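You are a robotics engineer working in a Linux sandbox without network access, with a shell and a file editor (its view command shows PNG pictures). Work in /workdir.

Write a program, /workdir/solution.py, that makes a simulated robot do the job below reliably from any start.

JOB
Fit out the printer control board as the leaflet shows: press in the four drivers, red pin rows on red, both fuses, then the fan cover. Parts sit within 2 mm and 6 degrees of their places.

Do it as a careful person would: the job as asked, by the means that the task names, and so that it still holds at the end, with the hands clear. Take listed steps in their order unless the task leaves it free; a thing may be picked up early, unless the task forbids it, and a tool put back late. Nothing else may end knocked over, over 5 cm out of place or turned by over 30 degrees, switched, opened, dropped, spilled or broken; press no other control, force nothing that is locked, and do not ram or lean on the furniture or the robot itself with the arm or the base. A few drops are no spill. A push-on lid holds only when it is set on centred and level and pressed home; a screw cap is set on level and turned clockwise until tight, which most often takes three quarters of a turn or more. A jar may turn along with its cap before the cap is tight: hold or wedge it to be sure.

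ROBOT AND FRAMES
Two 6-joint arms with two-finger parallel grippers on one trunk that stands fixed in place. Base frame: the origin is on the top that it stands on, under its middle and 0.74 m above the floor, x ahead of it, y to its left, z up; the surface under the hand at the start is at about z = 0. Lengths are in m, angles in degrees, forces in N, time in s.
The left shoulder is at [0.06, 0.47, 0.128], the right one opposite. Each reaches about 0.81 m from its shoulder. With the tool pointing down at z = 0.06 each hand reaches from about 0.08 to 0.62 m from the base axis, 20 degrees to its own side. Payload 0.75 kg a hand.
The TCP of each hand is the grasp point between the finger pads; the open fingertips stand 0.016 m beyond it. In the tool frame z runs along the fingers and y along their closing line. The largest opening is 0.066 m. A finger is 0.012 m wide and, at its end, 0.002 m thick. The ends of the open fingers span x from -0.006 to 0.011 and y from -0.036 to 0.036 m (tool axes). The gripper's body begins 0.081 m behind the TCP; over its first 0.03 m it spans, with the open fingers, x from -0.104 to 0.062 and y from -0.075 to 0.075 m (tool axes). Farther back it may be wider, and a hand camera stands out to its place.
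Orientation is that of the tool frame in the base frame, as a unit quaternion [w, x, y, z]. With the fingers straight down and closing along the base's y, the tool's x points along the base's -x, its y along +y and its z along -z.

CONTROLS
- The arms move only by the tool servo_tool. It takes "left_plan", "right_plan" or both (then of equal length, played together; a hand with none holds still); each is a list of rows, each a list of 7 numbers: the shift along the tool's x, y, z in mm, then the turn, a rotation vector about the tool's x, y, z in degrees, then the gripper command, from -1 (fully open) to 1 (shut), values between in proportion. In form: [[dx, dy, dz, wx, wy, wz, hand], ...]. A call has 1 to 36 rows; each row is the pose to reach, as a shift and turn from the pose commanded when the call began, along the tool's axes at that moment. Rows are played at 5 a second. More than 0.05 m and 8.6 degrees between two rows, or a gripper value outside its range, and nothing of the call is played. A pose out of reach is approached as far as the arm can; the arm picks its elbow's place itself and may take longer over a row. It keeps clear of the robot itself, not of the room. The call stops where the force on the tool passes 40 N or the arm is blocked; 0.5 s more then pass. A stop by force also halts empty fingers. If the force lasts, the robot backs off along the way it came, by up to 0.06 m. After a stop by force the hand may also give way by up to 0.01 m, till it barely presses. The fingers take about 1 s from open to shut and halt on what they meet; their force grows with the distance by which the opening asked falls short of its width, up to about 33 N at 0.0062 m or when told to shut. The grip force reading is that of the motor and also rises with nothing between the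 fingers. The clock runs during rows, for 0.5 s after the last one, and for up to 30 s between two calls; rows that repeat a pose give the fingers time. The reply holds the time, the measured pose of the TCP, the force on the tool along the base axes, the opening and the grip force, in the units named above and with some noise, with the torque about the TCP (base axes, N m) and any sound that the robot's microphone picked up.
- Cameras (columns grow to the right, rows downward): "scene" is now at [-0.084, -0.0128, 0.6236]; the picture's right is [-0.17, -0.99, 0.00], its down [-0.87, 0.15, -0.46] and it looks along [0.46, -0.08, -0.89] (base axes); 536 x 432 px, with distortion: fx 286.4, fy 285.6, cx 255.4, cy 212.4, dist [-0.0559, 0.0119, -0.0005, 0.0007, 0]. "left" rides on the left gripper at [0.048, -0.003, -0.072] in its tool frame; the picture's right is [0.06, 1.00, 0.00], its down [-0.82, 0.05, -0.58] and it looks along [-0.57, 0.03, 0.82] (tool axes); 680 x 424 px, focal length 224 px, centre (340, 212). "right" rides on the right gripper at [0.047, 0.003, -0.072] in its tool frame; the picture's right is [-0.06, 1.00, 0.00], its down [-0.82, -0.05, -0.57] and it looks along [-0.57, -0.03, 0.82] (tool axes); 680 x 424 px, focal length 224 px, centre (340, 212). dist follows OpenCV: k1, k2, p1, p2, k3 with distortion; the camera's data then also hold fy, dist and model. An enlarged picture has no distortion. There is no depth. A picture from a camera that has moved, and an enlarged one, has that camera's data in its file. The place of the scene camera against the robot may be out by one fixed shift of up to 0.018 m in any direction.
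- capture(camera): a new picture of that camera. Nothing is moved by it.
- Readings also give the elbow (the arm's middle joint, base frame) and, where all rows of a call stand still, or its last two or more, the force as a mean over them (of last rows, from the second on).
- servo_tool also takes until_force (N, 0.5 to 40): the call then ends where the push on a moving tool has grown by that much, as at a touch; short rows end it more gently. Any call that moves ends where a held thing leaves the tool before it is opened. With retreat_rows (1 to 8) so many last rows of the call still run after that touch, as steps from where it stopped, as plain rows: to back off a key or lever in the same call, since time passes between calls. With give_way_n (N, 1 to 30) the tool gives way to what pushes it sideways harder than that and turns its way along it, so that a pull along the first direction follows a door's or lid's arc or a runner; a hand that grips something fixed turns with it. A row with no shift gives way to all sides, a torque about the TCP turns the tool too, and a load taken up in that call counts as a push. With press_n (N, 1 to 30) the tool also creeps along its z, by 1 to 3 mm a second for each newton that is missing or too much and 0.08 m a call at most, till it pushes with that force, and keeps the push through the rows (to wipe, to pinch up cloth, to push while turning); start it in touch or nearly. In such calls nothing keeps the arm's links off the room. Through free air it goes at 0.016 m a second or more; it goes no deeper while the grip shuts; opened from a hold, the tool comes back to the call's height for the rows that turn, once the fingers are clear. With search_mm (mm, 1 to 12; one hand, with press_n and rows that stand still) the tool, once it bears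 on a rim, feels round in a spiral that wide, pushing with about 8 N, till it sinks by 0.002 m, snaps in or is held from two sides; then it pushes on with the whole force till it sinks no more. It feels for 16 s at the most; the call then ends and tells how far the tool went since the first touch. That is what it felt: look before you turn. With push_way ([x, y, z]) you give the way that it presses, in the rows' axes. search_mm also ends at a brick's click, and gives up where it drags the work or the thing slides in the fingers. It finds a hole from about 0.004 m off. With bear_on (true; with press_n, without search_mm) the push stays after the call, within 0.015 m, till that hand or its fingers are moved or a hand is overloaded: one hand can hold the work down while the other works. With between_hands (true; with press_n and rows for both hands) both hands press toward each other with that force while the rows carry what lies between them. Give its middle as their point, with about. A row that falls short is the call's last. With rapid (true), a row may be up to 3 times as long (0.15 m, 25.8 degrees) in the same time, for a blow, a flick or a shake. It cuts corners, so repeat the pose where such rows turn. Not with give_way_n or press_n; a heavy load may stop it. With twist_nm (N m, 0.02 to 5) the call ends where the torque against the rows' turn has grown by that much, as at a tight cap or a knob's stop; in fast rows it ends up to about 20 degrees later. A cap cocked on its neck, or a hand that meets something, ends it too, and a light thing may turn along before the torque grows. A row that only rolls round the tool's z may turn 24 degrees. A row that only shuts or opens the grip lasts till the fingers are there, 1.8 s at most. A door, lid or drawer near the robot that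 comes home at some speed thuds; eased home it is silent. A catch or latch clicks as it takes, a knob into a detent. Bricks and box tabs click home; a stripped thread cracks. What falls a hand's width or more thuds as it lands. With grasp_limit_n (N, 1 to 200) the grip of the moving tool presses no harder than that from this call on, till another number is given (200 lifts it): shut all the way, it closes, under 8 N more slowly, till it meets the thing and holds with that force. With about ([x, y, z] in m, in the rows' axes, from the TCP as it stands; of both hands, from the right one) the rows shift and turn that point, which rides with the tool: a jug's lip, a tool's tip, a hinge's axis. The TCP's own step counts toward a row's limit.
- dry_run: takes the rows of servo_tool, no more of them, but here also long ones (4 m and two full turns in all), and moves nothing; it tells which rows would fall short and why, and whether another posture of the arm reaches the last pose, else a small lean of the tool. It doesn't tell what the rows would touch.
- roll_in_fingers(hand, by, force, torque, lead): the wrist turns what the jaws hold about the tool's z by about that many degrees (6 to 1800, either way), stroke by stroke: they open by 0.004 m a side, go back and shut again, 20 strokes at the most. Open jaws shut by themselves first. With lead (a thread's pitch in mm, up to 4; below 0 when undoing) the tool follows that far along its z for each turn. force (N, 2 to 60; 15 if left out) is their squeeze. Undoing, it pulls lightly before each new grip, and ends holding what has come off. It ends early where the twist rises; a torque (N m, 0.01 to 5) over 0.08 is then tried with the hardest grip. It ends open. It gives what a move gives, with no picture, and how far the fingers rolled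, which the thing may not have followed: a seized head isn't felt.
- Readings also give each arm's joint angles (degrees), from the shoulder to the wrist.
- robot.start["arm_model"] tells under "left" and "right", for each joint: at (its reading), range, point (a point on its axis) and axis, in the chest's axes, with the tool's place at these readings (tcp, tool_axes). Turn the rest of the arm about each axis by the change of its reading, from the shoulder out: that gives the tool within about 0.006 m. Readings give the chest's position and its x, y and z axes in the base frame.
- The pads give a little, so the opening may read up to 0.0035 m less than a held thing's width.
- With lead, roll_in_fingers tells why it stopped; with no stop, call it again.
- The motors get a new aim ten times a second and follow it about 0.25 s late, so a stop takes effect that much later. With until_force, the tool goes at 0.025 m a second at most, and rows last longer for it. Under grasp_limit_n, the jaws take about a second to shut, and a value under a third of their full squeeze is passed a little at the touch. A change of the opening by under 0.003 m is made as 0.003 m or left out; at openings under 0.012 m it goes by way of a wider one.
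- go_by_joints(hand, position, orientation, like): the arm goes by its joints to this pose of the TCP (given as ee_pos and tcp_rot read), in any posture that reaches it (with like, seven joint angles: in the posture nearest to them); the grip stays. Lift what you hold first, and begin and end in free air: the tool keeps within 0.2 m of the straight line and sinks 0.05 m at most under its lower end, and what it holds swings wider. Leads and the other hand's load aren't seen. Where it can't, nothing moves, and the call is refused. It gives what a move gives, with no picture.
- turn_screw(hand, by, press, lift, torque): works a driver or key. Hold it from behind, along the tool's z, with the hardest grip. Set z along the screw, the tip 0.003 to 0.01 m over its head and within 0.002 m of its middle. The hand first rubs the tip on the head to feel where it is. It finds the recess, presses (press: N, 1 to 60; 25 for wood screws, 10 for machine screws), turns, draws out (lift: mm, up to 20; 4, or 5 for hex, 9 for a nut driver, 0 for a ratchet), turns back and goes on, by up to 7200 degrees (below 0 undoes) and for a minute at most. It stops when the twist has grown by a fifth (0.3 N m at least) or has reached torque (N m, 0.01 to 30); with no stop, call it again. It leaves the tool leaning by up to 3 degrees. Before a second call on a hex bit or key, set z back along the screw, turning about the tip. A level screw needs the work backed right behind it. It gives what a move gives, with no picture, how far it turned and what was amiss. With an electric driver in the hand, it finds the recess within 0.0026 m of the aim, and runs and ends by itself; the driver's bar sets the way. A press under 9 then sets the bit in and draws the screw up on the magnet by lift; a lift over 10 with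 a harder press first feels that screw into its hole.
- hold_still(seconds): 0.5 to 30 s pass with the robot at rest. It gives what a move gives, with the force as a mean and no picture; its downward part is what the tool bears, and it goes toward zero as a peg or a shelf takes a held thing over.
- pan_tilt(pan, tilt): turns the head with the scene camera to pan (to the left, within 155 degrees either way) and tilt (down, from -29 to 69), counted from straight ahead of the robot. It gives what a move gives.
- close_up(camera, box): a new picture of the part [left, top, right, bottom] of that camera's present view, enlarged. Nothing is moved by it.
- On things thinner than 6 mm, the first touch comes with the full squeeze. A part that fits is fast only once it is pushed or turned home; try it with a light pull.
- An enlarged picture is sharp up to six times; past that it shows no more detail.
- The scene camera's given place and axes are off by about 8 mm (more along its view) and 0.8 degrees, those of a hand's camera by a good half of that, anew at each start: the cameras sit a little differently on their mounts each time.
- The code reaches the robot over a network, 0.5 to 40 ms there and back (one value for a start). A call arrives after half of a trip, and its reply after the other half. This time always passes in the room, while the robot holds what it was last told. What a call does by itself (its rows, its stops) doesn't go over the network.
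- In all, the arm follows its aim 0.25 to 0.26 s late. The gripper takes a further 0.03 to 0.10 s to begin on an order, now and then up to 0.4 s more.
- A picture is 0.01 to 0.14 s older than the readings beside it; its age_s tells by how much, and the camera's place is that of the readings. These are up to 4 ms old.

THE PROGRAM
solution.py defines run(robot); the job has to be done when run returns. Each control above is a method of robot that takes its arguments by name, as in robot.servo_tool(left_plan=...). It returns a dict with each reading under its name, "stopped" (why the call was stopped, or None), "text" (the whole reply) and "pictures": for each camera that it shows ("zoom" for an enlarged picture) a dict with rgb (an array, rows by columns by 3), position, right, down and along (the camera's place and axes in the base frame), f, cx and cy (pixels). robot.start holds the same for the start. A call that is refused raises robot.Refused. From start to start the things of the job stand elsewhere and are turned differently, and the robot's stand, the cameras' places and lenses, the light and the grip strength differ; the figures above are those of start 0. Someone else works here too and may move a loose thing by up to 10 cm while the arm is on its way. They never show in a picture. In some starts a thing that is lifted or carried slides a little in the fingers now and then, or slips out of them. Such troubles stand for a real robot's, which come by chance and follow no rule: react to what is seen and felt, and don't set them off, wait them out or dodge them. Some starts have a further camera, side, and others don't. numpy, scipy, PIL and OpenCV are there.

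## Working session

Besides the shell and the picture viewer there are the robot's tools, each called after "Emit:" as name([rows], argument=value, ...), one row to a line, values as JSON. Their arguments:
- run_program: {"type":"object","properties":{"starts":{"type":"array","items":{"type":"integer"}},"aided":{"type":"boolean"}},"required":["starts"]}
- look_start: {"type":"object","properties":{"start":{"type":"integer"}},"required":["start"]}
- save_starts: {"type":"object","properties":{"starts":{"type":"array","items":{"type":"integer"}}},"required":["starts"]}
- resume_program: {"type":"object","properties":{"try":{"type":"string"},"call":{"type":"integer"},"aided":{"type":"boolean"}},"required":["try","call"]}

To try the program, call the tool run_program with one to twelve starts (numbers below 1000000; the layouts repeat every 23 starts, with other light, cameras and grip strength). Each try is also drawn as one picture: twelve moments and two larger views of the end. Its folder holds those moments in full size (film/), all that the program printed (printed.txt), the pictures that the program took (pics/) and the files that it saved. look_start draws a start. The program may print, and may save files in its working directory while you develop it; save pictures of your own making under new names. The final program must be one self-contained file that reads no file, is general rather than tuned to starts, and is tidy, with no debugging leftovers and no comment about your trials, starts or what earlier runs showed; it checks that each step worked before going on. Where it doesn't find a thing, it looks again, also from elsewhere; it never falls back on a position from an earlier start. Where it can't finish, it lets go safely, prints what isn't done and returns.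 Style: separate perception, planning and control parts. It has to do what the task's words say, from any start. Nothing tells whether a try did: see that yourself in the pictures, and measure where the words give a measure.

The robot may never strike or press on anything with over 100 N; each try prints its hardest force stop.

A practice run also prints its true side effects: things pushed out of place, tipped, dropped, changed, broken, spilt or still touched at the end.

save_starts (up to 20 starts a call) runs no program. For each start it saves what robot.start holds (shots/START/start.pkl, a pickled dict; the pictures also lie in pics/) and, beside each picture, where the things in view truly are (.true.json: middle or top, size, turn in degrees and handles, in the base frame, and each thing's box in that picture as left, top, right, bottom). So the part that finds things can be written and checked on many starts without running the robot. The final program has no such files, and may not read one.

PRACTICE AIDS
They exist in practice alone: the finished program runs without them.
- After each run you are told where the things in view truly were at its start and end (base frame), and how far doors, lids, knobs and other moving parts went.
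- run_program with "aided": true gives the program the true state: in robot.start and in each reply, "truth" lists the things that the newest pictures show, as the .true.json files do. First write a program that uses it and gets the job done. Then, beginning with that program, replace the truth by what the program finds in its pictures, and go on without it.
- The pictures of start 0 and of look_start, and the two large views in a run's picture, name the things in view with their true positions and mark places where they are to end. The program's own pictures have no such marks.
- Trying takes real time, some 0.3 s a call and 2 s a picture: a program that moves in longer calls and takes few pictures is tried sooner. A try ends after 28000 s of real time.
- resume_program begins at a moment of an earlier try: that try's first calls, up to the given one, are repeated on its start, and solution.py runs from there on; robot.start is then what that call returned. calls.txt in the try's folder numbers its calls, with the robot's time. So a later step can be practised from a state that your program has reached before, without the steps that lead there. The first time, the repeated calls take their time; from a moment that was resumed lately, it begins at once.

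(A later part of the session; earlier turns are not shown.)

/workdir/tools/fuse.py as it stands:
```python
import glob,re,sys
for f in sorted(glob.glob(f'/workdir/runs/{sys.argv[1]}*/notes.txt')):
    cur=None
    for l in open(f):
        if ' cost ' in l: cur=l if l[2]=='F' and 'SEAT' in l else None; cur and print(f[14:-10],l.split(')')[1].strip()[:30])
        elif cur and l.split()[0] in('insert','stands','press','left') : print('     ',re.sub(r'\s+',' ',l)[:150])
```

```bash
cd /workdir; for d in runs/052*; do echo $d; grep -E "^X|^stands|^press|TROUBLE|DONE|SEAT" $d/notes.txt | sed -e 's/array(//g; s/np.float64//g; s/ \+/ /g; s/\.,/,/g; s/\.\]/]/g' | cut -c1-215 | grep -v "^DONE" | awk '/^stands/{ if(p!~/^X/) next } /^press/{ if($0~/ 0.0 \[/) next } {p=$0; print}'; done
```

```text
runs/052_start102
reF(150,129,2.2;140,87) left grip0 tilt -43->44 to SEAT cost 3.40
X off -0.6 F3 kin [40.47 40.27] x-3.3 vis [-3.05 6.12 40.28] rot [2.77 2.19 0.1 ] slid 0.0/0 snap False held ([282, 11, 64]), 69)
X off -0.1 F5 kin [40.7 40.59 40.53] x-3.9 vis [-3.77 5.41 40.54] rot [3.39 2.58 0.03] slid 0.0/0 snap False held ([283, 12, 64]), 70)
X off -1.0 F5 kin [40.41 40.31 40.21] x-4.8 vis [-4.62 5.9 40.22] rot [3.07 2.54 0.09] slid 0.0/0 snap False held ([283, 12, 64]), 70)
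X off 0.5 F5 kin [40.62 40.52 40.48] x-3.3 vis [-3.15 5.54 40.68] rot [3.69 2.29 0.33] slid 0.0/0 snap False held ([282, 12, 64]), 70)
X off 0.7 F5 kin [40.45 40.33 40.27] x-3.3 vis [-3.42 5.86 40.08] rot [3.38 3.07 0.39] slid 0.0/0 snap False held ([282, 12, 64]), 71)
TROUBLE 317.8 the red fuse has slid too far in the fingers
TROUBLE 327.7 the left arm stopped: stopped in row 6 (left hand): the force on the tool passed its limit at 57 N (the readings are from after the stop); the commanded pose is now the measured one
TROUBLE 333.3 the left arm stopped: stopped in row 6 (left hand): the force on the tool passed its limit at 52 N (the readings are from after the stop); the commanded pose is now the measured one
runs/052_start107
reF(324,-174,2.2;170,87) right grip0 tilt -43->44 to SEAT cost 2.95
TROUBLE 134.7 the red fuse is not where it was
reF(295,-241,2.2;171,87) right grip0 tilt -43->44 to SEAT cost 3.00
X off -0.9 F7 kin [5.96 4.64 3.37 0. ] x-5.3 vis [-1.94 -0.77 1.53] rot [ 1.74 -7.94 -0.84] slid 2.2/11 snap True held ([275, 65, 23]), 11) -> ([275, 65, 23]), 8) ([275, 65, 23]), 8) 226.8
stands [-0.77 -0.37 0.62] [ 0.74 -6.28 -0.89]
blF(299,-380,2.2;140,87) right grip0 tilt -43->44 to SEAT cost 2.95
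X off -0.5 F9 kin [ 6.09 5.45 3.87 -0.07 -2.12] x6.5 vis [ 0.93 0.68 -0.65] rot [-2.11 10.39 -1.34] slid 3.9/15 snap True held ([275, 25, 22]), 13) -> ([275, 25, 23]), 5) ([275, 25, 23]), 5) 371.0
stands [-0.4 -0.07 0.83] [ 0.15 -5.28 0.07]
runs/052_start109
reF(215,-87,2.2;-75,87) right grip0 tilt -43->44 to SEAT cost 3.06
X off -0.3 F7 kin [ 7.81 6.35 3.89 -1. ] x7.7 vis [0.78 0.5 2.08] rot [-1.17 20.92 -1.32] slid 4.8/24 snap False held ([273, 15, 24]), 26) -> ([273, 15, 24]), 21) ([273, 15, 24]), 21) 179.6
stands [-1.43 0.1 1.5 ] [ 1.89 -21.27 -0.64]
press [272.75 16.71 24.72] [-1.01 -1.72 -2.01 -2.32 -2.51 -2.84] 22 False 0.004 [ 0.05 0.12 -2.84]
blF(311,-163,2.2;-113,87) right grip0 tilt -39->48 to SEAT cost 3.59
X off -0.8 F5 kin [5.47 4.93 3.75] x-0.9 vis [-0.86 -0.34 3.68] rot [ 0.66 1.12 -0.44] slid 0.1/0 snap False held ([276, -25, 27]), 1) -> ([276, -25, 27]), 1) ([276, -25, 27]), 1) 313.4
X off -0.6 F3 kin [5.75 5.26] x-1.0 vis [-0.81 -0.41 5.23] rot [ 0.01 0.09 -0.16] slid 0.1/0 snap False held ([276, -25, 28]), 1)
X off 0.9 F5 kin [6.56 6.56 6.42] x0.5 vis [0.78 0.47 6.38] rot [0.23 0.22 0. ] slid 0.2/0 snap False held ([278, -24, 30]), 3)
X off 0.5 F9 kin [ 5.91 4.79 3.78 -1.02 -3.8 ] x-7.7 vis [-4.62 -0.39 -0.34] rot [ 1.33 7.88 -0.28] slid 4.8/4 snap True held ([274, -25, 23]), 22) -> ([275, -25, 23]), 10) ([275, -25, 23]), 10) 381.5
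stands [-0.91 -0.18 1.27] [-1. -9.13 0.17]
runs/052_start110
reF(150,70,2.2;-140,87) left grip0 tilt -43->44 to SEAT cost 2.95
X off 0.8 F7 kin [ 5.39 4.21 3.14 -0.87] x3.9 vis [1.29 0.02 0.68] rot [ 0.81 10.46 1.19] slid 1.9/13 snap True held ([275, 15, 23]), 9) -> ([275, 15, 23]), 6) ([275, 15, 23]), 6) 217.2
stands [-1.14 0.28 1.43] [-0.66 -4.79 0.95]
blF(223,-341,2.2;60,87) right grip0 tilt -39->48 to SEAT cost 3.39
X off -0.0 F9 kin [ 5.57 4.36 3.21 -0.81 -3.3 ] x-5.1 vis [ 0.81 0.22 -1.29] rot [ 1.26 -11.04 -1.25] slid 4.3/15 snap True held ([275, -25, 22]), 15) -> ([275, -25, 23]), 6) ([275, -25, 23]), 6) 306.0
stands [-0.77 0.22 0.94] [ 1.1 -5.13 0.23]
runs/052_start111
reF(182,56,2.2;153,87) right grip0 tilt -35->52 to SEAT cost 3.40
X off 0.1 F5 kin [5.6 5.38 3.32] x1.7 vis [1. 0. 3.32] rot [-0.09 -0.18 -0.13] slid 0.3/1 snap False held ([276, 15, 26]), 3) -> ([276, 14, 27]), 5) ([276, 14, 27]), 5) 177.3
TROUBLE 222.9 the right arm stopped: stopped in row 1 (right hand): the held thing left the tool; the commanded pose is now the measured one
press [275.61 14.11 24.55] [-0.09 -1.08 -1.19 -1.78 -2.5 -3.01] 22 False 0.004 [ 0.87 2.15 -3.01]
blF(149,80,2.2;140,87) left grip0 tilt -43->44 to SEAT cost 2.95
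X off 0.3 F7 kin [ 4.84 4.09 2.24 -1.25] x-2.8 vis [-1.08 -0.17 -0.45] rot [-0.66 -2.42 0.19] slid 1.1/5 snap True held ([276, -25, 23]), 3) -> ([276, -25, 23]), 3) ([276, -25, 23]), 3) 441.6
stands [-0.43 0.23 0.82] [ 0.56 -2. 1.46]
runs/052_start28
TROUBLE 138.7 the red fuse is not where it was
reF(151,149,2.2;-0,87) left grip0 tilt -43->44 to SEAT cost 2.95
X off 0.2 F3 kin [7.32 5.64] x-0.6 vis [-0.97 0.41 5.55] rot [ 0.09 1.36 -0.24] slid 0.3/1 snap False held ([276, 15, 29]), 2)
X off 0.9 F3 kin [7.42 5.51] x-0.5 vis [-1.05 0.15 5.93] rot [-0.31 1.18 -0.17] slid 0.2/1 snap False held ([276, 15, 29]), 1)
X off -0.2 F3 kin [5.73 5.12] x-0.7 vis [-1.17 0.09 4.88] rot [-0.12 0.97 -0.65] slid 0.3/1 snap False held ([276, 15, 28]), 0) -> ([276, 15, 28]), 0) ([276, 15, 28]), 0) 301.2
TROUBLE 340.8 the left arm stopped: stopped in row 1 (left hand): the held thing left the tool; the commanded pose is now the measured one
press [291.5 15.35 25.75] [-0.2 -1.2 -1.2 -1.2 -2.07 -2.27] 22 False 0.004 [ 0.07 -0.08 -2.27]
blF(402,-298,3.5;-179,90) right grip0 tilt -43->48 to SEAT cost 3.42
TROUBLE 510.9 the right arm stopped: stopped in row 1 (right hand): the held thing left the tool; the commanded pose is now the measured one
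press [292.64 -24.49 24.04] [-0.61 -1.09 -1.16 -1.16] 16 True 0.004 [-0.25 -0.14 -1.16]
```

```bash
cd /workdir && ls && wc -l src/*.py && cat build.sh && cat src/i_job.py
```

```text
__pycache__
build.sh
data
dev
exp
pics
runs
shots
solution.py
src
src_bak9
start0
tools
v
   167 src/a_geometry.py
   309 src/b_vision.py
   170 src/c_models.py
   210 src/d_cameras.py
   354 src/e_scene.py
   305 src/f_planning.py
   218 src/h_control.py
   489 src/i_job.py
  2222 total
#!/bin/bash
cd /workdir
if [ $# -eq 0 ]; then cat src/[a-y]_*.py | grep -v '#D$' > solution.py; else cat src/[a-y]_*.py exp/common.py "$@" > solution.py; fi
python3 -m py_compile solution.py && wc -l solution.py


# ======================================================================================
# Control: the job
# ======================================================================================

ACTIONS, TROUBLES = 40, 6      # how many actions a step may take, and how many may go wrong, before it is given up


class Job:
    def __init__(self, robot):
        self.robot = robot  #D
        self.faults = (Interrupted, robot.Refused, ValueError, cv2.error)      # the last two: a fit that breaks down
        self.arms = [Arm(robot, side) for side in ("right", "left")]
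        self.eyes = {arm: Eye(robot, arm) for arm in self.arms}
        self.calibration = Calibration(list(self.eyes.values()))
        self.scene = None
        self.working = None       # the arm that is over the table
        self.carrying = None      # the move whose thing is in the fingers
        self.upset = True         # whether the table has to be looked over anew
        self.searches = 0         # how often a part that was needed has not been found
        self.last_site = 0 * Z    # where a part was last worked on

    # ---- getting about -----------------------------------------------------------------

    def park(self, arm):
        self.travel(arm, pointing_down([0.27, arm.outward * 0.42, 0.2]), switch=False)

    def travel(self, arm, goal, carried=None, switch=True):
        """Takes a hand through free air to a pose, once the other arm is out of the way."""
        if switch and self.working is not arm:
            if self.working:
                self.park(self.working)
            self.working, arm.aim = arm, None      # a stop of either arm resets what both are commanded
        way = plan_way(arm, self.scene.relief(), goal, carried) if self.scene else [arm.joints_for(goal)]
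        if way is None:
            raise Interrupted("no free way")
        arm.follow(way)
        if gap(arm.tool, goal)[0] > 11 * MM:
            note('TRAVEL OFF', gap(arm.tool, goal), goal[:3, 3])  #D
            arm.synchronise()
            arm.follow(way[-1:])

    def view_from(self, arm, tool):
        """A view from a tool pose, or None if the arm cannot get there."""
        if arm.reach(tool)[1] < 0.07 or crowding(arm, tool) > 0:
            return None
        around = np.array([shifted(tool, step * 15 * MM) for step in (0 * Z, X, -X, Y, -Y)])
        if self.scene and np.min(clearances(self.scene.relief(), around, arm.WIDEST)) < 20 * MM:
            return None
        try:
            self.travel(arm, tool)
        except Interrupted as trouble:
            print(f"Leaving out a view: {trouble}")
            return None
        return self.eyes[arm].look()

    # ---- finding things ----------------------------------------------------------------

    def calibrate(self):
        """Finds the board and, from several views of it and of the fingers, each arm's true posture."""
        for arm in self.arms:
            self.park(arm)
        for arm, eye in self.eyes.items():
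            side, calibration = arm.outward, self.calibration
            for x, y, yaw in ((0.29, 0.03, 90), (0.29, 0.14, 90), (0.3, 0.08, 0), (0.2, 0.08, 30), (0.38, 0.08, 150)):
                view = self.view_from(arm, pointing_down([x, side * y, 0.2], -side * yaw))
                fit = view and (search_board(view) if calibration.board is None
                                else sight_board(view, calibration.board, 45 * MM))
                if fit:
                    calibration.add(eye, view.q, BOARD, fit)
                    break
            else:
                raise Interrupted("the board was not found")
            sightings = 0
            for x, y, yaw in ((0.16, 0.2, 60), (0.2, 0.28, 60), (0.24, 0.2, 90), (0.2, 0.14, 120), (0.34, 0.2, 45)):
                view = self.view_from(arm, pointing_down([x, side * y, 0.12], -side * yaw, -20))
                shape, fit = sight_fingers(view) if view else (None, None)
                if fit and fit.quality > 0.5:
                    calibration.add(eye, None, shape, fit)
                    sightings += 1 if fit.quality > 0.7 else 0.5
                if sightings >= 1.5:
                    break
            for yaw, tilt in ((90, 35), (135, 0), (180, -35), (180, 20), (45, 10), (0, 30), (-45, -30), (-90, -40)):
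                view = self.view_from(arm, eye.aimed_at(calibration.board[:3, 3], 0.22, -side * yaw, tilt))
                fit = view and sight_board(view, calibration.board, 25 * MM)
                if fit:
                    calibration.add(eye, view.q, BOARD, fit)
        self.scene = Scene(self.calibration.board, robot_blocks([arm.kinematics.shoulder for arm in self.arms]))

    def survey(self):
        """Looks over the table for the loose parts and for whatever else stands there."""
        scene, views = self.scene, []
        scene.loose, scene.doubtful = [], []
        for arm in sorted(self.arms, key=lambda arm: arm is not self.working):
            rows = (-0.02, 0.12, 0.26) if arm.outward > 0 else (-0.14, -0.27, -0.4)
            outlooks = ([(0.29, y, -arm.outward * 90, -10) for y in rows]
                        + [(0.4, rows[1], 0, -10), (0.3, rows[1], 0, -25), (0.17, rows[0], 0, -25)])
            for x, y, yaw, tilt in outlooks:
                view = self.view_from(arm, pointing_down([x, y, 0.19], yaw, tilt))
                if view:
                    scene.take_in(view)
                    view.picture.forget()
                    views.append(view)
        scene.clutter = Relief.carve(views, scene.blocks())
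        for arm in self.arms:
            arm.elbow_room = max(scene.bench_edge(arm.outward) - abs(arm.kinematics.shoulder[1]) - 0.025, 0.075)
        if scene.missing():
            for large in (True, False):
                self.search(large)
            scene.clutter = Relief.carve(views, scene.blocks())

    def views_of(self, spot, distance, count):
        """Views of a spot from different sides, by the nearer arm first; each survey begins on another side."""
        sides = np.roll([(90, -15), (0, -20), (180, -20), (-90, -30), (45, 20)], -self.searches, axis=0)
        arms = sorted(self.arms, key=lambda arm: np.linalg.norm(arm.kinematics.shoulder - spot))
        views = (self.view_from(arm, self.eyes[arm].aimed_at(spot, distance + farther, -arm.outward * yaw, tilt))
                 for farther in (0, 0.07) for arm in arms for yaw, tilt in sides)
        return itertools.islice(filter(None, views), count)

    def search(self, large):
        """Looks closely at the board and at all that the survey left in doubt, till no part of a size is missing."""
        scene = self.scene
        sites = [[spot] for spot in scene.doubts(large)]
        sites.insert(0 if scene.over_board(self.last_site, 30 * MM) else 2, scene.board_spots(large))
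        for spots in sites:
            middle = np.mean(spots, axis=0)
            views = self.views_of(middle, 0.24 if large else 0.15 if len(spots) == 1 else 0.18, 2)
            while any(model.large == large for model in scene.missing()) and (view := next(views, None)):
                note('doubt', middle * 1000)  #D
                if middle[2] > 0:
                    scene.examine_seats(view, large)
                nearest = sorted(spots, key=lambda spot: np.linalg.norm(spot - self.last_site))
                if any([scene.examine(view, spot, large, any_pose=True) for spot in nearest]):
                    break

    def find_again(self, view, thing, seat=None):
        """Updates the pose of a loose thing, which may stand in a seat, from a view."""
        self.last_site, view, model = thing.middle, self.scene.screened(view), thing.model
        place = track(view, model, thing.place, 14 * MM) if seat is None else sight_in_seat(view, model, seat)
        if place is None:
            raise Interrupted(f"the {model.name} is not where it was")
        thing.place = settled(model, place, view.camera)

    def true_seat(self, view, seat):
        """A seat as a view of the board shows it, which evens out what the calibration left over."""
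        board = self.scene.board
        for thing in self.scene.seated:
            view = view.past(thing.model.shape, thing.place)
        pictures = [view.enlarge(apply(board, BOARD.corners)), view.enlarge(seat[:3, 3], 25 * MM)]
        fit = view.fit(BOARD, board, pictures, (3, 2, 1.5, 1, 0.6, 0.5), belief(1.0, 0.4))
        support, _ = edge_support(BOARD, fit.place, pictures[0], view.hidden)
        seen = view.camera @ fit.place @ inverse(board) @ seat
        note('board', round(support, 2), fit.count, (seen[:3, 3] - seat[:3, 3]) * 1000, np.degrees(rotvec(seen @ inverse(seat))))  #D
        keep(view, BOARD, fit.place, pictures[1], 'seat')  #D
        return seen if support > 0.45 and fit.count > 60 else seat

    # ---- handling ----------------------------------------------------------------------

    def approach(self, move):
        """From above the grasp, finds the thing anew. Returns whether it lay about where it was thought to."""
        arm, thing, before = move.arm, move.thing, move.thing.place
        self.travel(arm, shifted(thing.place @ move.grasp(), Z * RISE))
        self.find_again(self.eyes[arm].look(), thing)
        distance, angle = gap(before, thing.place)
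        note('again', distance * 1000, angle)  #D
        return distance < 10 * MM and angle < 8

    def reach_round(self, move):
        """Lowers the open fingers round the thing and sees how it lies there. Returns whether it can be pinched."""
        arm, thing, grasp = move.arm, move.thing, move.grasp()
        goal = thing.place @ grasp
        corner = min(finger_points(0, (16,)), key=lambda point: goal[2, :3] @ point) * [1, 0, 1]
        arm.grip(move.grasps.opening)
        arm.hover(goal, corner, 6 * MM)
        arm.line_up(goal, corner, 0.6 * MM, 1.5, 4)
        level = apply(goal, corner)[2]
        flat = np.ptp(thing.corners[:, 2]) < 11 * MM and level < thing.corners[:, 2].min() + 1.5 * MM
        arm.feel_down(corner, level - 3 * MM * flat, 2 * MM, 1.3)
        view = self.scene.screened(self.eyes[arm].look())
        picture = view.enlarge(thing.corners, 7 * MM)
        place = close_fit(view, picture, thing.model.shape, thing.place)
        if place is not None:
            thing.place = place
        elif move.seating and not thing.model.large:
            note('PICK UNSEEN')  #D
            return False
        move.imprint = Imprint(view, picture, thing)
        planned, reached = (move.grasps.covered(tool[:3, 3], tool[:3, :3])
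                            for tool in (grasp, inverse(thing.place) @ arm.tool))
        note('cover', planned, reached, (apply(arm.tool, corner) - apply(goal, corner)) * 1000, arm.reply['t'])  #D
        if reached < (0.6 if move.seating else 0.35) * planned: note('PICK STALLED', planned, reached)  #D
        return reached >= (0.6 if move.seating else 0.35) * planned

    def pick(self, move):
        """Takes the thing and lifts it. Returns whether the fingers got it by the faces that they were meant to."""
        arm, thing, axis = move.arm, move.thing, move.grasps.grip.axis
        in_reach = self.reach_round(move)
        if in_reach:
            arm.grip(0)
        if not (in_reach and -5 * MM < arm.opening - move.grasps.width < 1.7 * MM):
            if arm.command > 0.9: note('PICK WIDTH', arm.opening)  #D
            self.back_off(move)
            return False
        held = inverse(arm.tool) @ thing.place
        middle = apply(held, move.grasps.face.mean(0))
        move.held = pose(align(held[:3, axis] * np.sign(held[1, axis]), Y), middle * [1, 0, 1]) @ shifted(held, -middle)
        self.scene.loose.remove(thing)
        self.carrying, thing.snapped = move, False
        arm.line(shifted(arm.tool, Z * RISE))
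        return True

    @staticmethod
    def back_off(move):
        """Opens the fingers and lifts them clear."""
        arm = move.arm
        arm.grip(move.grasps.opening)
        arm.line(shifted(arm.tool, Z * RISE), 5 * MM)
        arm.grip(arm.WIDEST)

    def check_hold(self, move):
        """Makes sure that the thing is in the fingers and sees whether it has slid. Returns the view."""
        arm, model = move.arm, move.thing.model
        if not move.holding:
            raise Interrupted(f"the {model.name} is not in the fingers")
        view = self.eyes[arm].look()
        now, agreement = move.imprint.locate(self.scene.screened(view), move.held)
        note('held', arm.opening, agreement, (apply(now, model.shape.middle) - apply(move.held, model.shape.middle)) * 1000, np.degrees(rotvec(now @ inverse(move.held))))  #D
        if agreement > 0.45:
            move.held = now
        elif move.seating:
            raise Interrupted(f"the {model.name} is not seen in the fingers")
        return view.past(model.shape, view.tool @ move.held)

    def bring(self, move, place):
        """Carries the held thing to above a pose."""
        self.last_site = place[:3, 3]
        self.travel(move.arm, shifted(place @ inverse(move.held), Z * RISE),
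                    apply(move.held, move.thing.model.shape.corners))

    def let_go(self, move):
        move.thing.place = move.arm.tool @ move.held
        self.scene.loose.append(move.thing)
        self.carrying = None
        self.back_off(move)

    def set_down(self, move, place):
        """Lowers the held thing, from above a pose, till it rests, and lets go."""
        arm, point = move.arm, apply(move.held, move.thing.model.shape.middle)
        goal = place @ inverse(move.held)
        arm.hover(goal, point, 7 * MM)
        arm.feel_down(point, apply(goal, point)[2] + 3 * MM, patience=2.5)
        arm.feel_down(point, apply(goal, point)[2] - 4 * MM)
        note('down', (apply(arm.tool, point) - apply(goal, point)) * 1000)  #D
        self.let_go(move)
        thing = move.thing
        if thing.corners[:, 2].min() < 3 * MM:
            thing.place = thing.model.resting(thing.model.nearest_rest(thing.place), 0, thing.middle * [1, 1, 0])

    def aim_at_seat(self, move, offset):
        """Lines the held thing up just over its seat. Returns the seat as seen, or None if the arm does not get there.

        The offset runs along the camera's view, where it is least sure, and across it.
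        """
        arm, model = move.arm, move.thing.model
        for tolerance in (0.8 * MM, 0.3 * MM):
            seat = self.true_seat(self.check_hold(move), move.end)
            if min(clearances(self.scene.relief(), seat @ inverse(move.held), move.grasps.opening)) < -3 * MM:
                raise Interrupted(f"the {model.name} has slid too far in the fingers")
            entry = seat @ pose(None, Z * (model.lead_in - 1 * MM)) @ inverse(move.held)
            entry = shifted(entry, offset[0] * np.cross(entry[:3, 1], Z) + offset[1] * entry[:3, 1])
            if arm.height(move.foot) > seat[2, 3] + 8 * MM:
                arm.hover(entry, move.foot, 4.5 * MM, 5 * MM)
            miss = arm.line_up(entry, move.foot, tolerance)
        note('miss', offset * 1000, miss * 1000)  #D
        return seat if miss < 1.2 * MM else None

    def feel_in(self, move, seat):
        """Lowers the held thing into its seat, as far as it goes with a light push. Returns whether it is in."""
        arm, model, snaps = move.arm, move.thing.model, move.arm.snaps

        def standing():
            """How far the thing is beside its seat, and above it."""
            foot = apply(inverse(seat) @ arm.tool, move.foot)
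            return np.linalg.norm(foot[:2]), foot[2] + model.lead_in

        arm.feel_down(move.foot, seat[2, 3] - model.lead_in + model.catch - 1 * MM, 1.5 * MM, 1.2)
        rep = lambda: apply(inverse(seat) @ arm.tool, move.foot) * 1000 + Z * model.lead_in * 1000  #D
        steps = [rep()]  #D
        for force in (3, 5) if model.slender else (3, 5, 7):
            beside, above = standing()
            if beside < 3.5 * MM and (above > model.catch or model.slender and force == 3):
                arm.lean(arm.q, move.foot, force)
                steps.append(rep())  #D
        note('insert', np.zeros(3), *steps, arm.reply.get('heard'))  #D
        if model.slender and standing()[1] < 4.7 * MM:
            self.check_hold(move)
            note('after', rep(), np.degrees(rotvec(inverse(seat) @ arm.tool @ move.held)))  #D
        beside, above = standing()
        fell_past = model.slender and above < 1.8 * MM and arm.snaps == snaps
        return beside < 3.5 * MM and above < 4.7 * MM and not fell_past

    def insert(self, move):
        """Tries the held thing at its seat and just beside it, and lets go once it is in."""
        arm, thing = move.arm, move.thing
        for offset in np.array([(0, 0), (0, 0), (1.2, 0), (-1.2, 0), (0, 1), (0, -1)]) * MM:
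            seat, snaps = self.aim_at_seat(move, offset), arm.snaps
            if seat is not None and self.feel_in(move, seat):
                thing.snapped = arm.snaps > snaps
                self.let_go(move)
                thing.place = shifted(move.end, Z * (0 if thing.snapped else 2 * MM))
                return
            snap(self, arm, f'in{arm.reply["t"]:.0f}')  #D
            arm.relax()
            arm.line(shifted(arm.tool, Z * 30 * MM), 5 * MM)
            if seat is None:
                arm.synchronise()
        raise Interrupted(f"the {thing.model.name} does not go in")

    def inspect(self, arm, thing, seat):
        """Looks at a thing from over its seat. Returns the seat as seen, or None if the thing does not stand in it."""
        view = self.eyes[arm].look()
        self.find_again(view, thing, seat)
        seen = self.true_seat(view.past(thing.model.shape, thing.place), seat)
        P = inverse(seen) @ thing.place  #D
        note('stands', P[:3, 3] * 1000, np.degrees(rotvec(P)))  #D
        thing.place = seat @ inverse(seen) @ thing.place
        return seen if stands_in(thing, seat) else None

    def come_down(self, thing, seat, height, yaw, opening):
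        """Lowers the fingertips to a height over a seat, or onto its part. Returns the arm and the seat as seen."""
        arm, goal = plan_press(self.arms, self.scene.relief([thing]), seat, height, yaw, opening)
        self.travel(arm, shifted(goal, Z * RISE))
        seen = self.inspect(arm, thing, seat)
        if seen is not None:
            goal = shifted(goal, seen[:3, 3] - seat[:3, 3])
            arm.grip(opening)
            arm.hover(goal, TIP, 6 * MM)
            arm.line_up(goal, TIP, 0.7 * MM, 2.0, 3)
            arm.feel_down(TIP, apply(goal, TIP)[2] - (0 if opening else 5 * MM))
        return arm, seen

    @staticmethod
    def bear_down(arm, thing, hardest):
        """Pushes ever harder till the thing has snapped home and had a firm push. Returns how low the tips got."""
        q, snaps, lowest = arm.q, arm.snaps, arm.height(TIP)
        steps = [apply(arm.tool, TIP)]  #D
        for force in range(7, hardest + 1, 3):
            had_snapped, overloaded = thing.snapped, False
            try:
                arm.lean(q, TIP, force)
            except Interrupted:
                overloaded = True
            steps.append(apply(arm.tool, TIP))  #D
            thing.snapped, lowest = had_snapped or arm.snaps > snaps, min(lowest, arm.height(TIP))
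            if overloaded: note('PRESS STOP', force)  #D
            if overloaded:
                return lowest
            if had_snapped and force > 15 or np.linalg.norm(arm.force) > hardest + 6:
                break
        note('press', steps[0] * 1000, (np.array(steps)[1:, 2] - steps[0][2]) * 1000, force, thing.snapped, arm.opening, (steps[-1] - steps[0]) * 1000)  #D
        arm.lean(q, TIP, 0, 3)
        return lowest

    def push_in(self, thing, seat):
        """Pushes in a slender thing that stands in its seat, holding it by its flat faces so that it cannot tip."""
        arm, seen = self.come_down(thing, seat, 7 * MM, 90, 18 * MM)
        if seen is not None:
            arm.grip(0)
            if arm.opening > 1.5 * MM:
                self.bear_down(arm, thing, 22)
            arm.grip(18 * MM)
            arm.line(shifted(arm.tool, Z * RISE), 5 * MM)
            arm.grip(arm.WIDEST)

    def press(self, thing, seat):
        """Presses on a thing that stands in its seat. Returns whether it is home."""
        top = thing.model.shape.corners[:, 2].max()
        arm, seen = self.come_down(thing, seat, top + 2 * MM, 0, 0.0)
        if seen is None:
            return False
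        left = self.bear_down(arm, thing, 28) - seen[2, 3] - top
        note('left', left * 1000)  #D
        arm.line(shifted(arm.tool, Z * RISE))
        arm.grip(arm.WIDEST)
        return self.inspect(arm, thing, seat) is not None and -3 * MM < left < 2.5 * MM

    def put_back(self):
        """Sets down what is still held where it came from, and opens the hands."""
        move = self.carrying
        if move and move.holding:
            self.bring(move, move.thing.place)
            self.set_down(move, move.thing.place)
        self.carrying = None
        for arm in self.arms:
            arm.grip(arm.WIDEST)

    def recover(self):
        """Gets back to empty hands and a known table."""
        self.put_back()
        if self.scene is None:
            self.calibrate()
        self.survey()
        self.upset = False
        note('survey', [m.name for m in self.scene.missing()], ' '.join(tell(t) for t in self.scene.loose))  #D

    # ---- the steps ---------------------------------------------------------------------

    def shift(self, move):
        """Carries out a move, unless the thing turns out to lie otherwise than planned for.

        Its grasp counts as a miss until it has proved good, so that another one is tried after a failure.
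        """
        note(tell(move.thing), tellm(move))  #D
        misses, grasp = move.arm.misses, move.grasp()
        misses.append(move.thing.place @ grasp)
        if not self.approach(move):
            misses.pop()
            return
        if not self.pick(move):
            return
        if not move.thing.model.large:
            self.scene.distrust(move.thing.middle)
        self.check_hold(move)
        self.bring(move, move.end)
        if move.seating:
            misses.append(move.end @ grasp)
            self.insert(move)
        else:
            self.check_hold(move)
            self.set_down(move, move.end)
            misses.pop()

    def advance(self, model, seat):
        """Takes the next action toward seating a part."""
        scene = self.scene
        if not scene.of(model):
            self.searches += 1
            raise Interrupted(f"the {model.name} was not found")
        for thing in scene.of(model):
            if stands_in(thing, seat):
                if model.slender and not thing.snapped:
                    self.push_in(thing, seat)
                if stands_in(thing, seat) and self.press(thing, seat):
                    scene.loose.remove(thing)
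                    scene.seated.append(Thing(model, seat, snapped=True))
                    for arm in self.arms:
                        arm.misses.clear()
                    note('DONE', model.name, self.working.reply['t'])  #D
                return
        move = plan_step(scene, self.arms, model, seat)
        if move is None:
            raise Interrupted(f"the {model.name} cannot be reached")
        self.shift(move)

    def open_steps(self):
        return self.scene.open_steps() if self.scene else STEPS

    def work(self):
        """Works through the steps in their order, till all are done or one has gone wrong too often."""
        fewest, actions, troubles = len(STEPS), 0, 0
        while self.open_steps() and actions < ACTIONS and troubles <= TROUBLES:
            actions += 1
            try:
                if self.upset:
                    self.recover()
                self.advance(*self.open_steps()[0][1:])
            except self.faults as trouble:
                print(f"Looking again: {trouble}")
                note('TROUBLE', self.working.reply['t'], trouble); self.scene and save_scene(self, f"scene{self.working.reply['t']:04.0f}.pkl")  #D
                self.upset, troubles = True, troubles + 1
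            if len(self.open_steps()) < fewest:
                fewest, actions, troubles = len(self.open_steps()), 0, 0

    def withdraw(self):
        """Leaves both hands empty and clear of the work."""
        for action in (self.put_back, *(functools.partial(self.park, arm) for arm in self.arms)):
            try:
                action()
            except self.faults as trouble:
                print(f"While withdrawing: {trouble}")


def run(robot):
    job = Job(robot)
    job.work()
    job.withdraw()
    left = [label for label, _, _ in job.open_steps()]
    print("Not done: " + ", ".join(left) if left else "All parts are pressed home.")
```

```bash
cd /workdir && cat src/h_control.py && cat exp/common.py exp/full.py exp/fuse.py
```

```text
# ======================================================================================
# Control: moves of a soft arm with friction in its joints
# ======================================================================================

def quaternion(frame):
    return np.roll(Rotation.from_matrix(frame[:3, :3]).as_quat(), 1).tolist()


class Arm:
    """One arm and its gripper. Poses are true ones: the joint readings with their calibrated offsets."""

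    STIFFNESS = np.array([43.0, 265.0, 227.0, 14.0, 37.0, 10.0])      # N m per radian
    JITTER = np.radians([0.06, 0.10, 0.15, 0.09, 0.15, 0.13])         # scatter of a joint after a move
    SHOULDER = np.array([0, 1, 0, 0, 0, 0])
    WIDEST = 66 * MM

    def __init__(self, robot, side):
        self.robot, self.side = robot, side
        self.outward = 1 if side == "left" else -1
        self.kinematics = Kinematics(robot.start["arm_model"][side], np.array(robot.start["chest position"]))
        self.offsets = np.zeros(6)
        self.bias = np.zeros((2, 6))
        self.elbow_room = 0.075       # how far outward of the shoulder the upper arm may lean
        self.command = -1.0
        self.aim = None
        self.stops = []               # tool poses at which it was stopped
        self.misses = []              # tool poses of the grasps that have failed in this step
        self.snaps = 0                # how often a part was heard to snap home
        self.take(robot.start)

    def take(self, reply):
        """Keeps the readings of a reply."""
        self.reply = reply
        self.snaps += "snap" in (reply.get("heard") or "")
        w, x, y, z = reply[self.side + "_tcp_rot"]
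        self.read_tool = pose(Rotation.from_quat([x, y, z, w]).as_matrix(), reply[self.side + "_ee_pos"])
        self.q = self.kinematics.refine(self.kinematics.from_reading(reply[self.side + "_joint angles"]),
                                        self.read_tool)
        self.opening = reply[self.side + "_opening"]
        self.force = np.array(reply[self.side + "_wrist_force"])

    @property
    def tool(self):
        return self.kinematics.forward(self.q + self.offsets)

    def overhang(self, q):
        """How much farther outward than is safe the top of the upper arm leans."""
        return self.outward * self.kinematics.upper * np.sin(q[..., 1]) * np.sin(q[..., 0]) - self.elbow_room

    def reach(self, tools):
        """Joint angles for tool poses and the room (radians) left to the joints' limits and to the wall."""
        q, room = self.kinematics.solve(tools)
        return q - self.offsets, np.minimum(room, 0.1 - 6 * self.overhang(q))

    def joints_for(self, tool):
        q, room = self.kinematics.solve(tool)
        if room < -0.04:
            raise Interrupted("a pose is out of reach")
        return q - self.offsets

    def lag(self, q, directions):
        """How far each joint comes to rest from its aim after moving in a direction (0: at ease, mid-band)."""
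        tool, points, axes = self.kinematics.chain(q)
        load = sum(np.sum(np.cross(point - points, -weight * Z) * axes, 1) * (np.arange(6) < joints)
                   for point, weight, joints in ((points[2], 8.6, 2), (points[3], 8.2, 3), (tool[:3, 3], 4.2, 6)))
        middle = np.array([0.02, 0.15, 0.32, -0.02, 0.05, 0.0]) + load * [0, 0.16, 0, 0.5, 0.2, 0]
        half = np.array([0.17, 0.77, 0.50, 0.21, 0.32, 0.16]) + np.abs(load) * [0, 0.06, 0, 0, 0, 0]
        learnt = np.where(directions > 0, self.bias[0], np.where(directions < 0, self.bias[1], self.bias.mean(0)))
        return np.radians(middle - directions * half) + learnt

    def learn(self, target, directions):
        """Slowly adapts the friction model to joints that came to rest near a target."""
        miss = np.clip(self.q - target, -0.004, 0.004)
        self.bias = np.clip(self.bias + 0.08 * miss * [directions > 0, directions < 0], -0.012, 0.012)

    def synchronise(self):
        """Makes the commanded pose known again. The hand has to be in free air."""
        aim = self.q - self.lag(self.q, np.zeros(6))
        tool = self.kinematics.forward(aim)
        self.take(self.robot.go_by_joints(hand=self.side, position=tool[:3, 3].tolist(), orientation=quaternion(tool),
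                                          like=self.kinematics.to_reading(aim)))
        self.aim = aim

    def servo(self, rows):
        """Plays rows. Returns why they were not followed, or None."""
        self.take(self.robot.servo_tool(**{self.side + "_plan": rows}))
        return self.reply["stopped"] or ("out of reach" if "out of reach" in self.reply["text"] else None)

    def play(self, aims):
        """Sends joint aims as rows, with rows put in between where they lie too far apart."""
        if self.aim is None:
            self.synchronise()
        dense = [self.aim]
        for aim in aims:
            speeds = [self.kinematics.jacobian(q) @ (aim - dense[-1]) for q in np.linspace(dense[-1], aim, 5)]
            distance, angle = np.linalg.norm(np.reshape(speeds, (5, 2, 3)), axis=2).max(0)
            count = int(max(distance / 0.04, angle / 0.13, np.abs(aim - dense[-1]).max() / 0.16)) + 1
            dense += list(np.linspace(dense[-1], aim, count + 1)[1:])
        for first in range(1, len(dense), 36):
            origin = inverse(self.kinematics.forward(self.aim))
            steps = [origin @ self.kinematics.forward(aim) for aim in dense[first:first + 36]]
            stopped = self.servo([[*(step[:3, 3] / MM).tolist(), *np.degrees(rotvec(step)).tolist(), self.command]
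                                  for step in steps])
            self.aim = dense[first + len(steps) - 1]
            if stopped:
                self.stops.append(self.tool)
                self.recover()
                raise Interrupted(f"the {self.side} arm stopped: {stopped}")

    def recover(self):
        """After a stop, rises clear of what was touched."""
        up = self.read_tool[2, :3]
        for _ in range(3):
            height = self.read_tool[2, 3]
            self.servo([[*(up * rise).tolist(), 0, 0, 0, self.command] for rise in (10, 20, 35, 50)])
            if self.read_tool[2, 3] > height + 15 * MM:
                break
        self.aim = None
        self.synchronise()

    def follow(self, targets):
        """Goes through joint targets, with each joint's aim led by its friction."""
        aims, resting, directions = [], self.q, np.zeros(6)
        for target in targets:
            driven = np.abs(target - resting) > 0.7 * self.JITTER
            directions = np.where(driven, np.sign(target - resting), directions)
            if not aims:
                aims.append(resting - self.lag(resting, 0.8 * directions))
            resting = np.where(driven, target, resting)
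            aims.append(resting - self.lag(resting, directions))
        self.play(aims + aims[-1:])
        self.learn(resting, directions)

    def line(self, goal, step=8 * MM):
        start = self.tool
        distance, angle = gap(start, goal)
        count = int(max(distance / step, angle / 5)) + 1
        self.follow([self.joints_for(blend(start, goal, (i + 1) / count)) for i in range(count)])

    def swung(self, q, point, height):
        """These joint angles with the shoulder turned so that a point of the tool is at a height."""
        for _ in range(2):
            spot = apply(self.kinematics.forward(q + self.offsets), point)
            q = q + self.SHOULDER * (spot[2] - height) / np.linalg.norm((spot - self.kinematics.shoulder)[:2])
        return q

    def nudge(self, target, extra=0.0):
        """Drives only the joints whose target differs from their angle; the rest are left at ease."""
        directions = np.sign(target - self.q)
        self.play([target - self.lag(target, directions) + directions * extra])

    def hover(self, goal, point, rise, step=8 * MM):
        """Goes straight to where a swing of the shoulder alone lowers a point of the tool by rise to the goal."""
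        q = self.swung(self.joints_for(goal), point, apply(goal, point)[2] + rise)
        self.line(self.kinematics.forward(q + self.offsets), step)

    def line_up(self, goal, point, tolerance, turn_tolerance=0.6, tries=7):
        """From a hover, nudges as few joints as will do until that swing would meet the goal. Returns the miss.

        Every move scatters a little, while a joint that is left at ease stays where it is.
        """
        wanted = apply(goal, point)
        weights = 1 / np.array([tolerance] * 3 + [math.radians(turn_tolerance)] * 3)
        extra = -0.6 * self.JITTER
        for remaining in range(tries, -1, -1):
            tool, points, axes = self.kinematics.chain(self.swung(self.q, point, wanted[2]) + self.offsets)
            spot = apply(tool, point)
            miss = weights * np.concatenate([wanted - spot, rotvec(goal @ inverse(tool))])
            if max(np.linalg.norm(miss[:3]), np.abs(miss[3:]).max()) < 1 or not remaining:
                return float(np.linalg.norm(wanted - spot))
            jacobian = weights[:, None] * np.vstack([np.cross(axes, spot - points).T, axes.T])
            scatter = np.sum((jacobian * self.JITTER) ** 2, axis=0) * (1 - self.SHOULDER)
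            choices = []
            for chosen in list(itertools.product((0, 1), repeat=5))[1:]:
                used = np.insert(chosen, 1, 1)
                change = np.linalg.lstsq(jacobian * used, miss, rcond=1e-6)[0] * used
                choices.append((np.sum((jacobian @ change - miss) ** 2) + 0.4 * scatter @ used, change))
            before = self.q
            target = before + min(choices, key=lambda choice: choice[0])[1] * (1 - self.SHOULDER)
            if apply(self.kinematics.forward(target + self.offsets), point)[2] < wanted[2] + 0.5 * MM:
                target = self.swung(target, point, wanted[2] + 2 * MM)
            self.nudge(target, extra)
            stuck = np.abs(self.q - before) < 0.4 * np.abs(target - before)
            extra = np.where(stuck, extra + 0.5 * self.JITTER, -0.6 * self.JITTER)

    def height(self, point):
        return apply(self.tool, point)[2]

    def feel_down(self, point, height, step=2 * MM, patience=1.0):
        """Sinks a point, with the shoulder alone, till it is at a height or is held up by more than friction."""
        q, level = self.q, self.height(point)
        radius = np.linalg.norm((apply(self.tool, point) - self.kinematics.shoulder)[:2])
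        slack, margin = 0.005 * radius, patience * max(0.0055 * radius, 2.2 * MM)
        while height + 0.4 * MM < (before := self.height(point)) < level + slack + margin:
            level -= np.clip(before - height, 1 * MM, max(step, 0.004 * radius))
            target = self.swung(q, point, level)
            self.play([target - self.lag(target, self.SHOULDER)])
            if before - self.height(point) > 0.7 * step:
                slack = max(self.height(point) - level, 0.002 * radius)

    def relax(self):
        """Puts each joint's aim where the joint neither creeps nor is easily jogged."""
        self.play([self.q - self.lag(self.q, np.zeros(6))])

    def grip(self, opening):
        """Opens the fingers to a width; 0 shuts them with the full squeeze."""
        self.relax()
        self.command = float(np.clip(1 - 2 * opening / self.WIDEST, -1, 1))
        self.play([self.aim, self.aim])

    def lean(self, q, point, force, rows=1):
        """Aims so that, resting at q, a point of the tool bears down with a force."""
        tool, points, axes = self.kinematics.chain(q + self.offsets)
        torques = np.cross(axes, apply(tool, point) - points) @ (-force * Z)
        aim = q + torques / self.STIFFNESS - self.lag(q, np.clip(torques / self.STIFFNESS / 0.004, -1, 1))
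        self.play(list(np.linspace(self.aim, aim, rows + 1)[1:]))


import pickle, time
np.set_printoptions(precision=2,suppress=True,linewidth=200)
down=pointing_down
def draw(shape,place,pic,im=None,col=(0,255,0),hidden=None):
    if im is None: im=np.clip(pic.rgb[:,:,::-1]*170,0,255).astype(np.uint8).copy()
    e=visible_edges(shape,place,pic,hidden)
    if len(e.index):
        _,px,n=edge_lines(shape,place,pic,e.index)
        for p,nn in zip(px,n):
            t=np.array([nn[1],-nn[0]])*2
            cv2.line(im,tuple(((p-t)*16).astype(int)),tuple(((p+t)*16).astype(int)),col,1,cv2.LINE_AA,4)
    return im
def label(im,text):
    cv2.putText(im,text,(3,18),0,0.55,(0,255,255),2); return im
def show_relief(scene,name):
    h=scene.relief().heights[200:850,250:1150][::-1,::-1]
    im=cv2.applyColorMap(np.clip(h*4000,0,255).astype(np.uint8),cv2.COLORMAP_TURBO); im[h==0]=0
    for t in scene.loose:
        u=1149-(t.middle[1]+0.75)*1000; v=849-(t.middle[0]+0.25)*1000
        cv2.putText(im,t.model.name[:2]+t.model.name.split()[1][0].upper(),(int(u)+12,int(v)),0,0.5,(255,255,255),1)
    cv2.imwrite(name,im)
def tell(t): return f"{t.model.name[:2]}{t.model.name.split()[1][0].upper()}({t.middle[0]*1000:.0f},{t.middle[1]*1000:.0f},{t.middle[2]*1000:.1f};{math.degrees(math.atan2(t.place[1,0],t.place[0,0])):.0f},{angle_between(t.place[:3,2],Z):.0f})"
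def tellm(m):
    if m is None: return 'no plan'
    g=m.grasp(); tl=lambda T: round(math.copysign(angle_between(T[:3,2],-Z),-T[2,0]))
    return f"{m.arm.side} grip{m.thing.model.grips.index(m.grasps.grip)} tilt {tl(m.thing.place@g)}->{tl(m.end@g)} to {'SEAT' if m.seating else tell(Thing(m.thing.model,m.end))} cost {m.cost:.2f}"
LOG=[]
def _hook(name):
    real=globals()[name]
    def wrapped(view,*a,**k):
        shots=[]; enl=view.enlarge
        def keep(*x): shots.append(enl(*x)); return shots[-1]
        view.enlarge=keep
        try: r=real(view,*a,**k)
        finally: del view.enlarge
        p=shots[0]; plain=lambda v: v.name if isinstance(v,Model) else [plain(x) for x in v] if isinstance(v,list) else v
        LOG.append(dict(name=name,t=view.eye.arm.reply['t'],args=[plain(x) for x in a],kw=k,camera=view.camera,mount=view.eye.mount,opening=view.eye.arm.opening,white=view.eye.white,
            jpg=cv2.imencode('.png',np.round(p.rgb*view.eye.white).astype(np.uint8))[1],f=p.f,centre=p.centre,held=[(([m.name for _,m,_ in STEPS if m.shape is s]+['board'])[0],T) for s,T in view.screens[1:]],
            result=(r.model.name,r.place) if isinstance(r,Thing) else (view.camera@r.place if isinstance(r,Fit) else r)))
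        return r
    globals()[name]=wrapped
def hooks():
    for n in ('identify','track','sight_board','sight_in_seat'): _hook(n)
def dump(): pickle.dump(LOG,open('log.pkl','wb'))
def note(*a): print(*[round(x,3) if isinstance(x,float) else x for x in a],file=open('notes.txt','a'))
def snap(j,arm,name,at=None,border=0.02):
    v=j.eyes[arm].look(); p=v.enlarge(at if at is not None else apply(v.tool,TIP),border)
    cv2.imwrite(name+'.png',label(np.clip(p.rgb[:,:,::-1]*170,0,255).astype(np.uint8).copy(),name))
def save_scene(j,name='scene.pkl'):
    sc=j.scene
    pickle.dump(dict(board=sc.board,pillars=sc.pillars,clutter=sc.clutter.astype(np.float16),loose=[(t.model.name,t.place) for t in sc.loose],seated=[(t.model.name,t.place) for t in sc.seated],
        t=j.working.reply['t'],arms=[(a.side,a.offsets,a.elbow_room) for a in j.arms],start={k:v for k,v in j.robot.start.items() if k!='pictures'}),open(name,'wb'))
def keep(view,shape,place,pic,name,guess=None):
    t=view.eye.arm.reply['t']; p=pic
    if guess is not None:
        LOG.append(dict(name='take',t=t,args=[[m.name for _,m,_ in STEPS if m.shape is shape][0],guess],kw={},camera=view.camera,mount=view.eye.mount,opening=view.eye.arm.opening,white=view.eye.white,
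            jpg=cv2.imencode('.png',np.round(p.rgb*view.eye.white).astype(np.uint8))[1],f=p.f,centre=p.centre,held=[(([m.name for _,m,_ in STEPS if m.shape is s]+['board'])[0],T) for s,T in view.screens[1:]],result=view.camera@place))
    cv2.imwrite(f'{name}{t:04.0f}.jpg',label(draw(shape,place,pic,hidden=view.hidden),f'{name} {t:.0f}'))
_run=run
MOVES=[]
_servo=Arm.servo
def _logged(self,rows):
    r=_servo(self,rows); MOVES.append((self.reply['t'],self.side,len(rows),self.q.copy(),None if self.aim is None else self.aim.copy(),self.force.copy(),self.opening,self.tool[:3,3].copy(),self.reply.get('heard'),r)); return r
Arm.servo=_logged
def run(robot):
    hooks()
    try: _run(robot)
    finally: dump(); pickle.dump(MOVES,open('moves.pkl','wb'))
def _truth(robot,side,name):
    r=robot.capture(camera=side)
    t=[x for x in r['truth'] if name in x['name'] and 'blade' in x['name']]
    return (np.array(t[0]['centre'])*1000,t[0]['tilt']) if t else (None,None)
_rng=np.random.default_rng(int(time.time()*1000)%100000)
def _insert(self,move):
    arm,thing,model=move.arm,move.thing,move.thing.model
    for n in range(12):
        offset=np.array([_rng.uniform(-1,1),0])*MM
        seat,snaps=self.aim_at_seat(move,offset),arm.snaps
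        if seat is not None:
            st=lambda s: apply(inverse(s)@arm.tool,move.foot)*1000+Z*6.5
            arm.feel_down(move.foot,seat[2,3]-model.lead_in+model.catch-1*MM,1.5*MM,1.2)
            K=[st(seat)]; plan=[(3,),(3,5),(3,5,7),(3,5,7,9)][_rng.integers(4)]; q=arm.q
            for f in plan:
                if K[-1][2]>5.8 and f>5: break
                arm.lean(arm.q,move.foot,f); K.append(st(seat))
            h0=move.held; seen=self.true_seat(self.check_hold(move),move.end)
            V=st(seen); R=np.degrees(rotvec(inverse(seen)@arm.tool@move.held))
            line=f"X off {offset[0]*1000:.1f} F{plan[len(K)-2]} kin {np.array(K)[:,2]} x{K[-1][0]:.1f} vis {V} rot {R} slid {gap(h0,move.held)[0]*1000:.1f}/{gap(h0,move.held)[1]:.0f} snap {arm.snaps>snaps} held {_truth(arm.robot,arm.side,model.colour)}"
            if V[2]<5.2:
                arm.grip(move.grasps.opening); a=_truth(arm.robot,arm.side,model.colour); arm.robot.hold_still(seconds=15); b=_truth(arm.robot,arm.side,model.colour)
                note(line,'->',a,b,arm.reply['t'])
                if arm.snaps>snaps or b[1] is None or b[1]>9 or n==11:
                    thing.snapped=arm.snaps>snaps
                    self.let_go(move); thing.place=shifted(move.end,Z*2*MM); return
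                arm.grip(0)
            else: note(line)
        arm.relax(); arm.line(shifted(arm.tool,Z*30*MM),5*MM)
        if seat is None: arm.synchronise()
    raise Interrupted('no go')
Job.insert=_insert
STEPS[:]=STEPS[4:6]
TROUBLES=2
```

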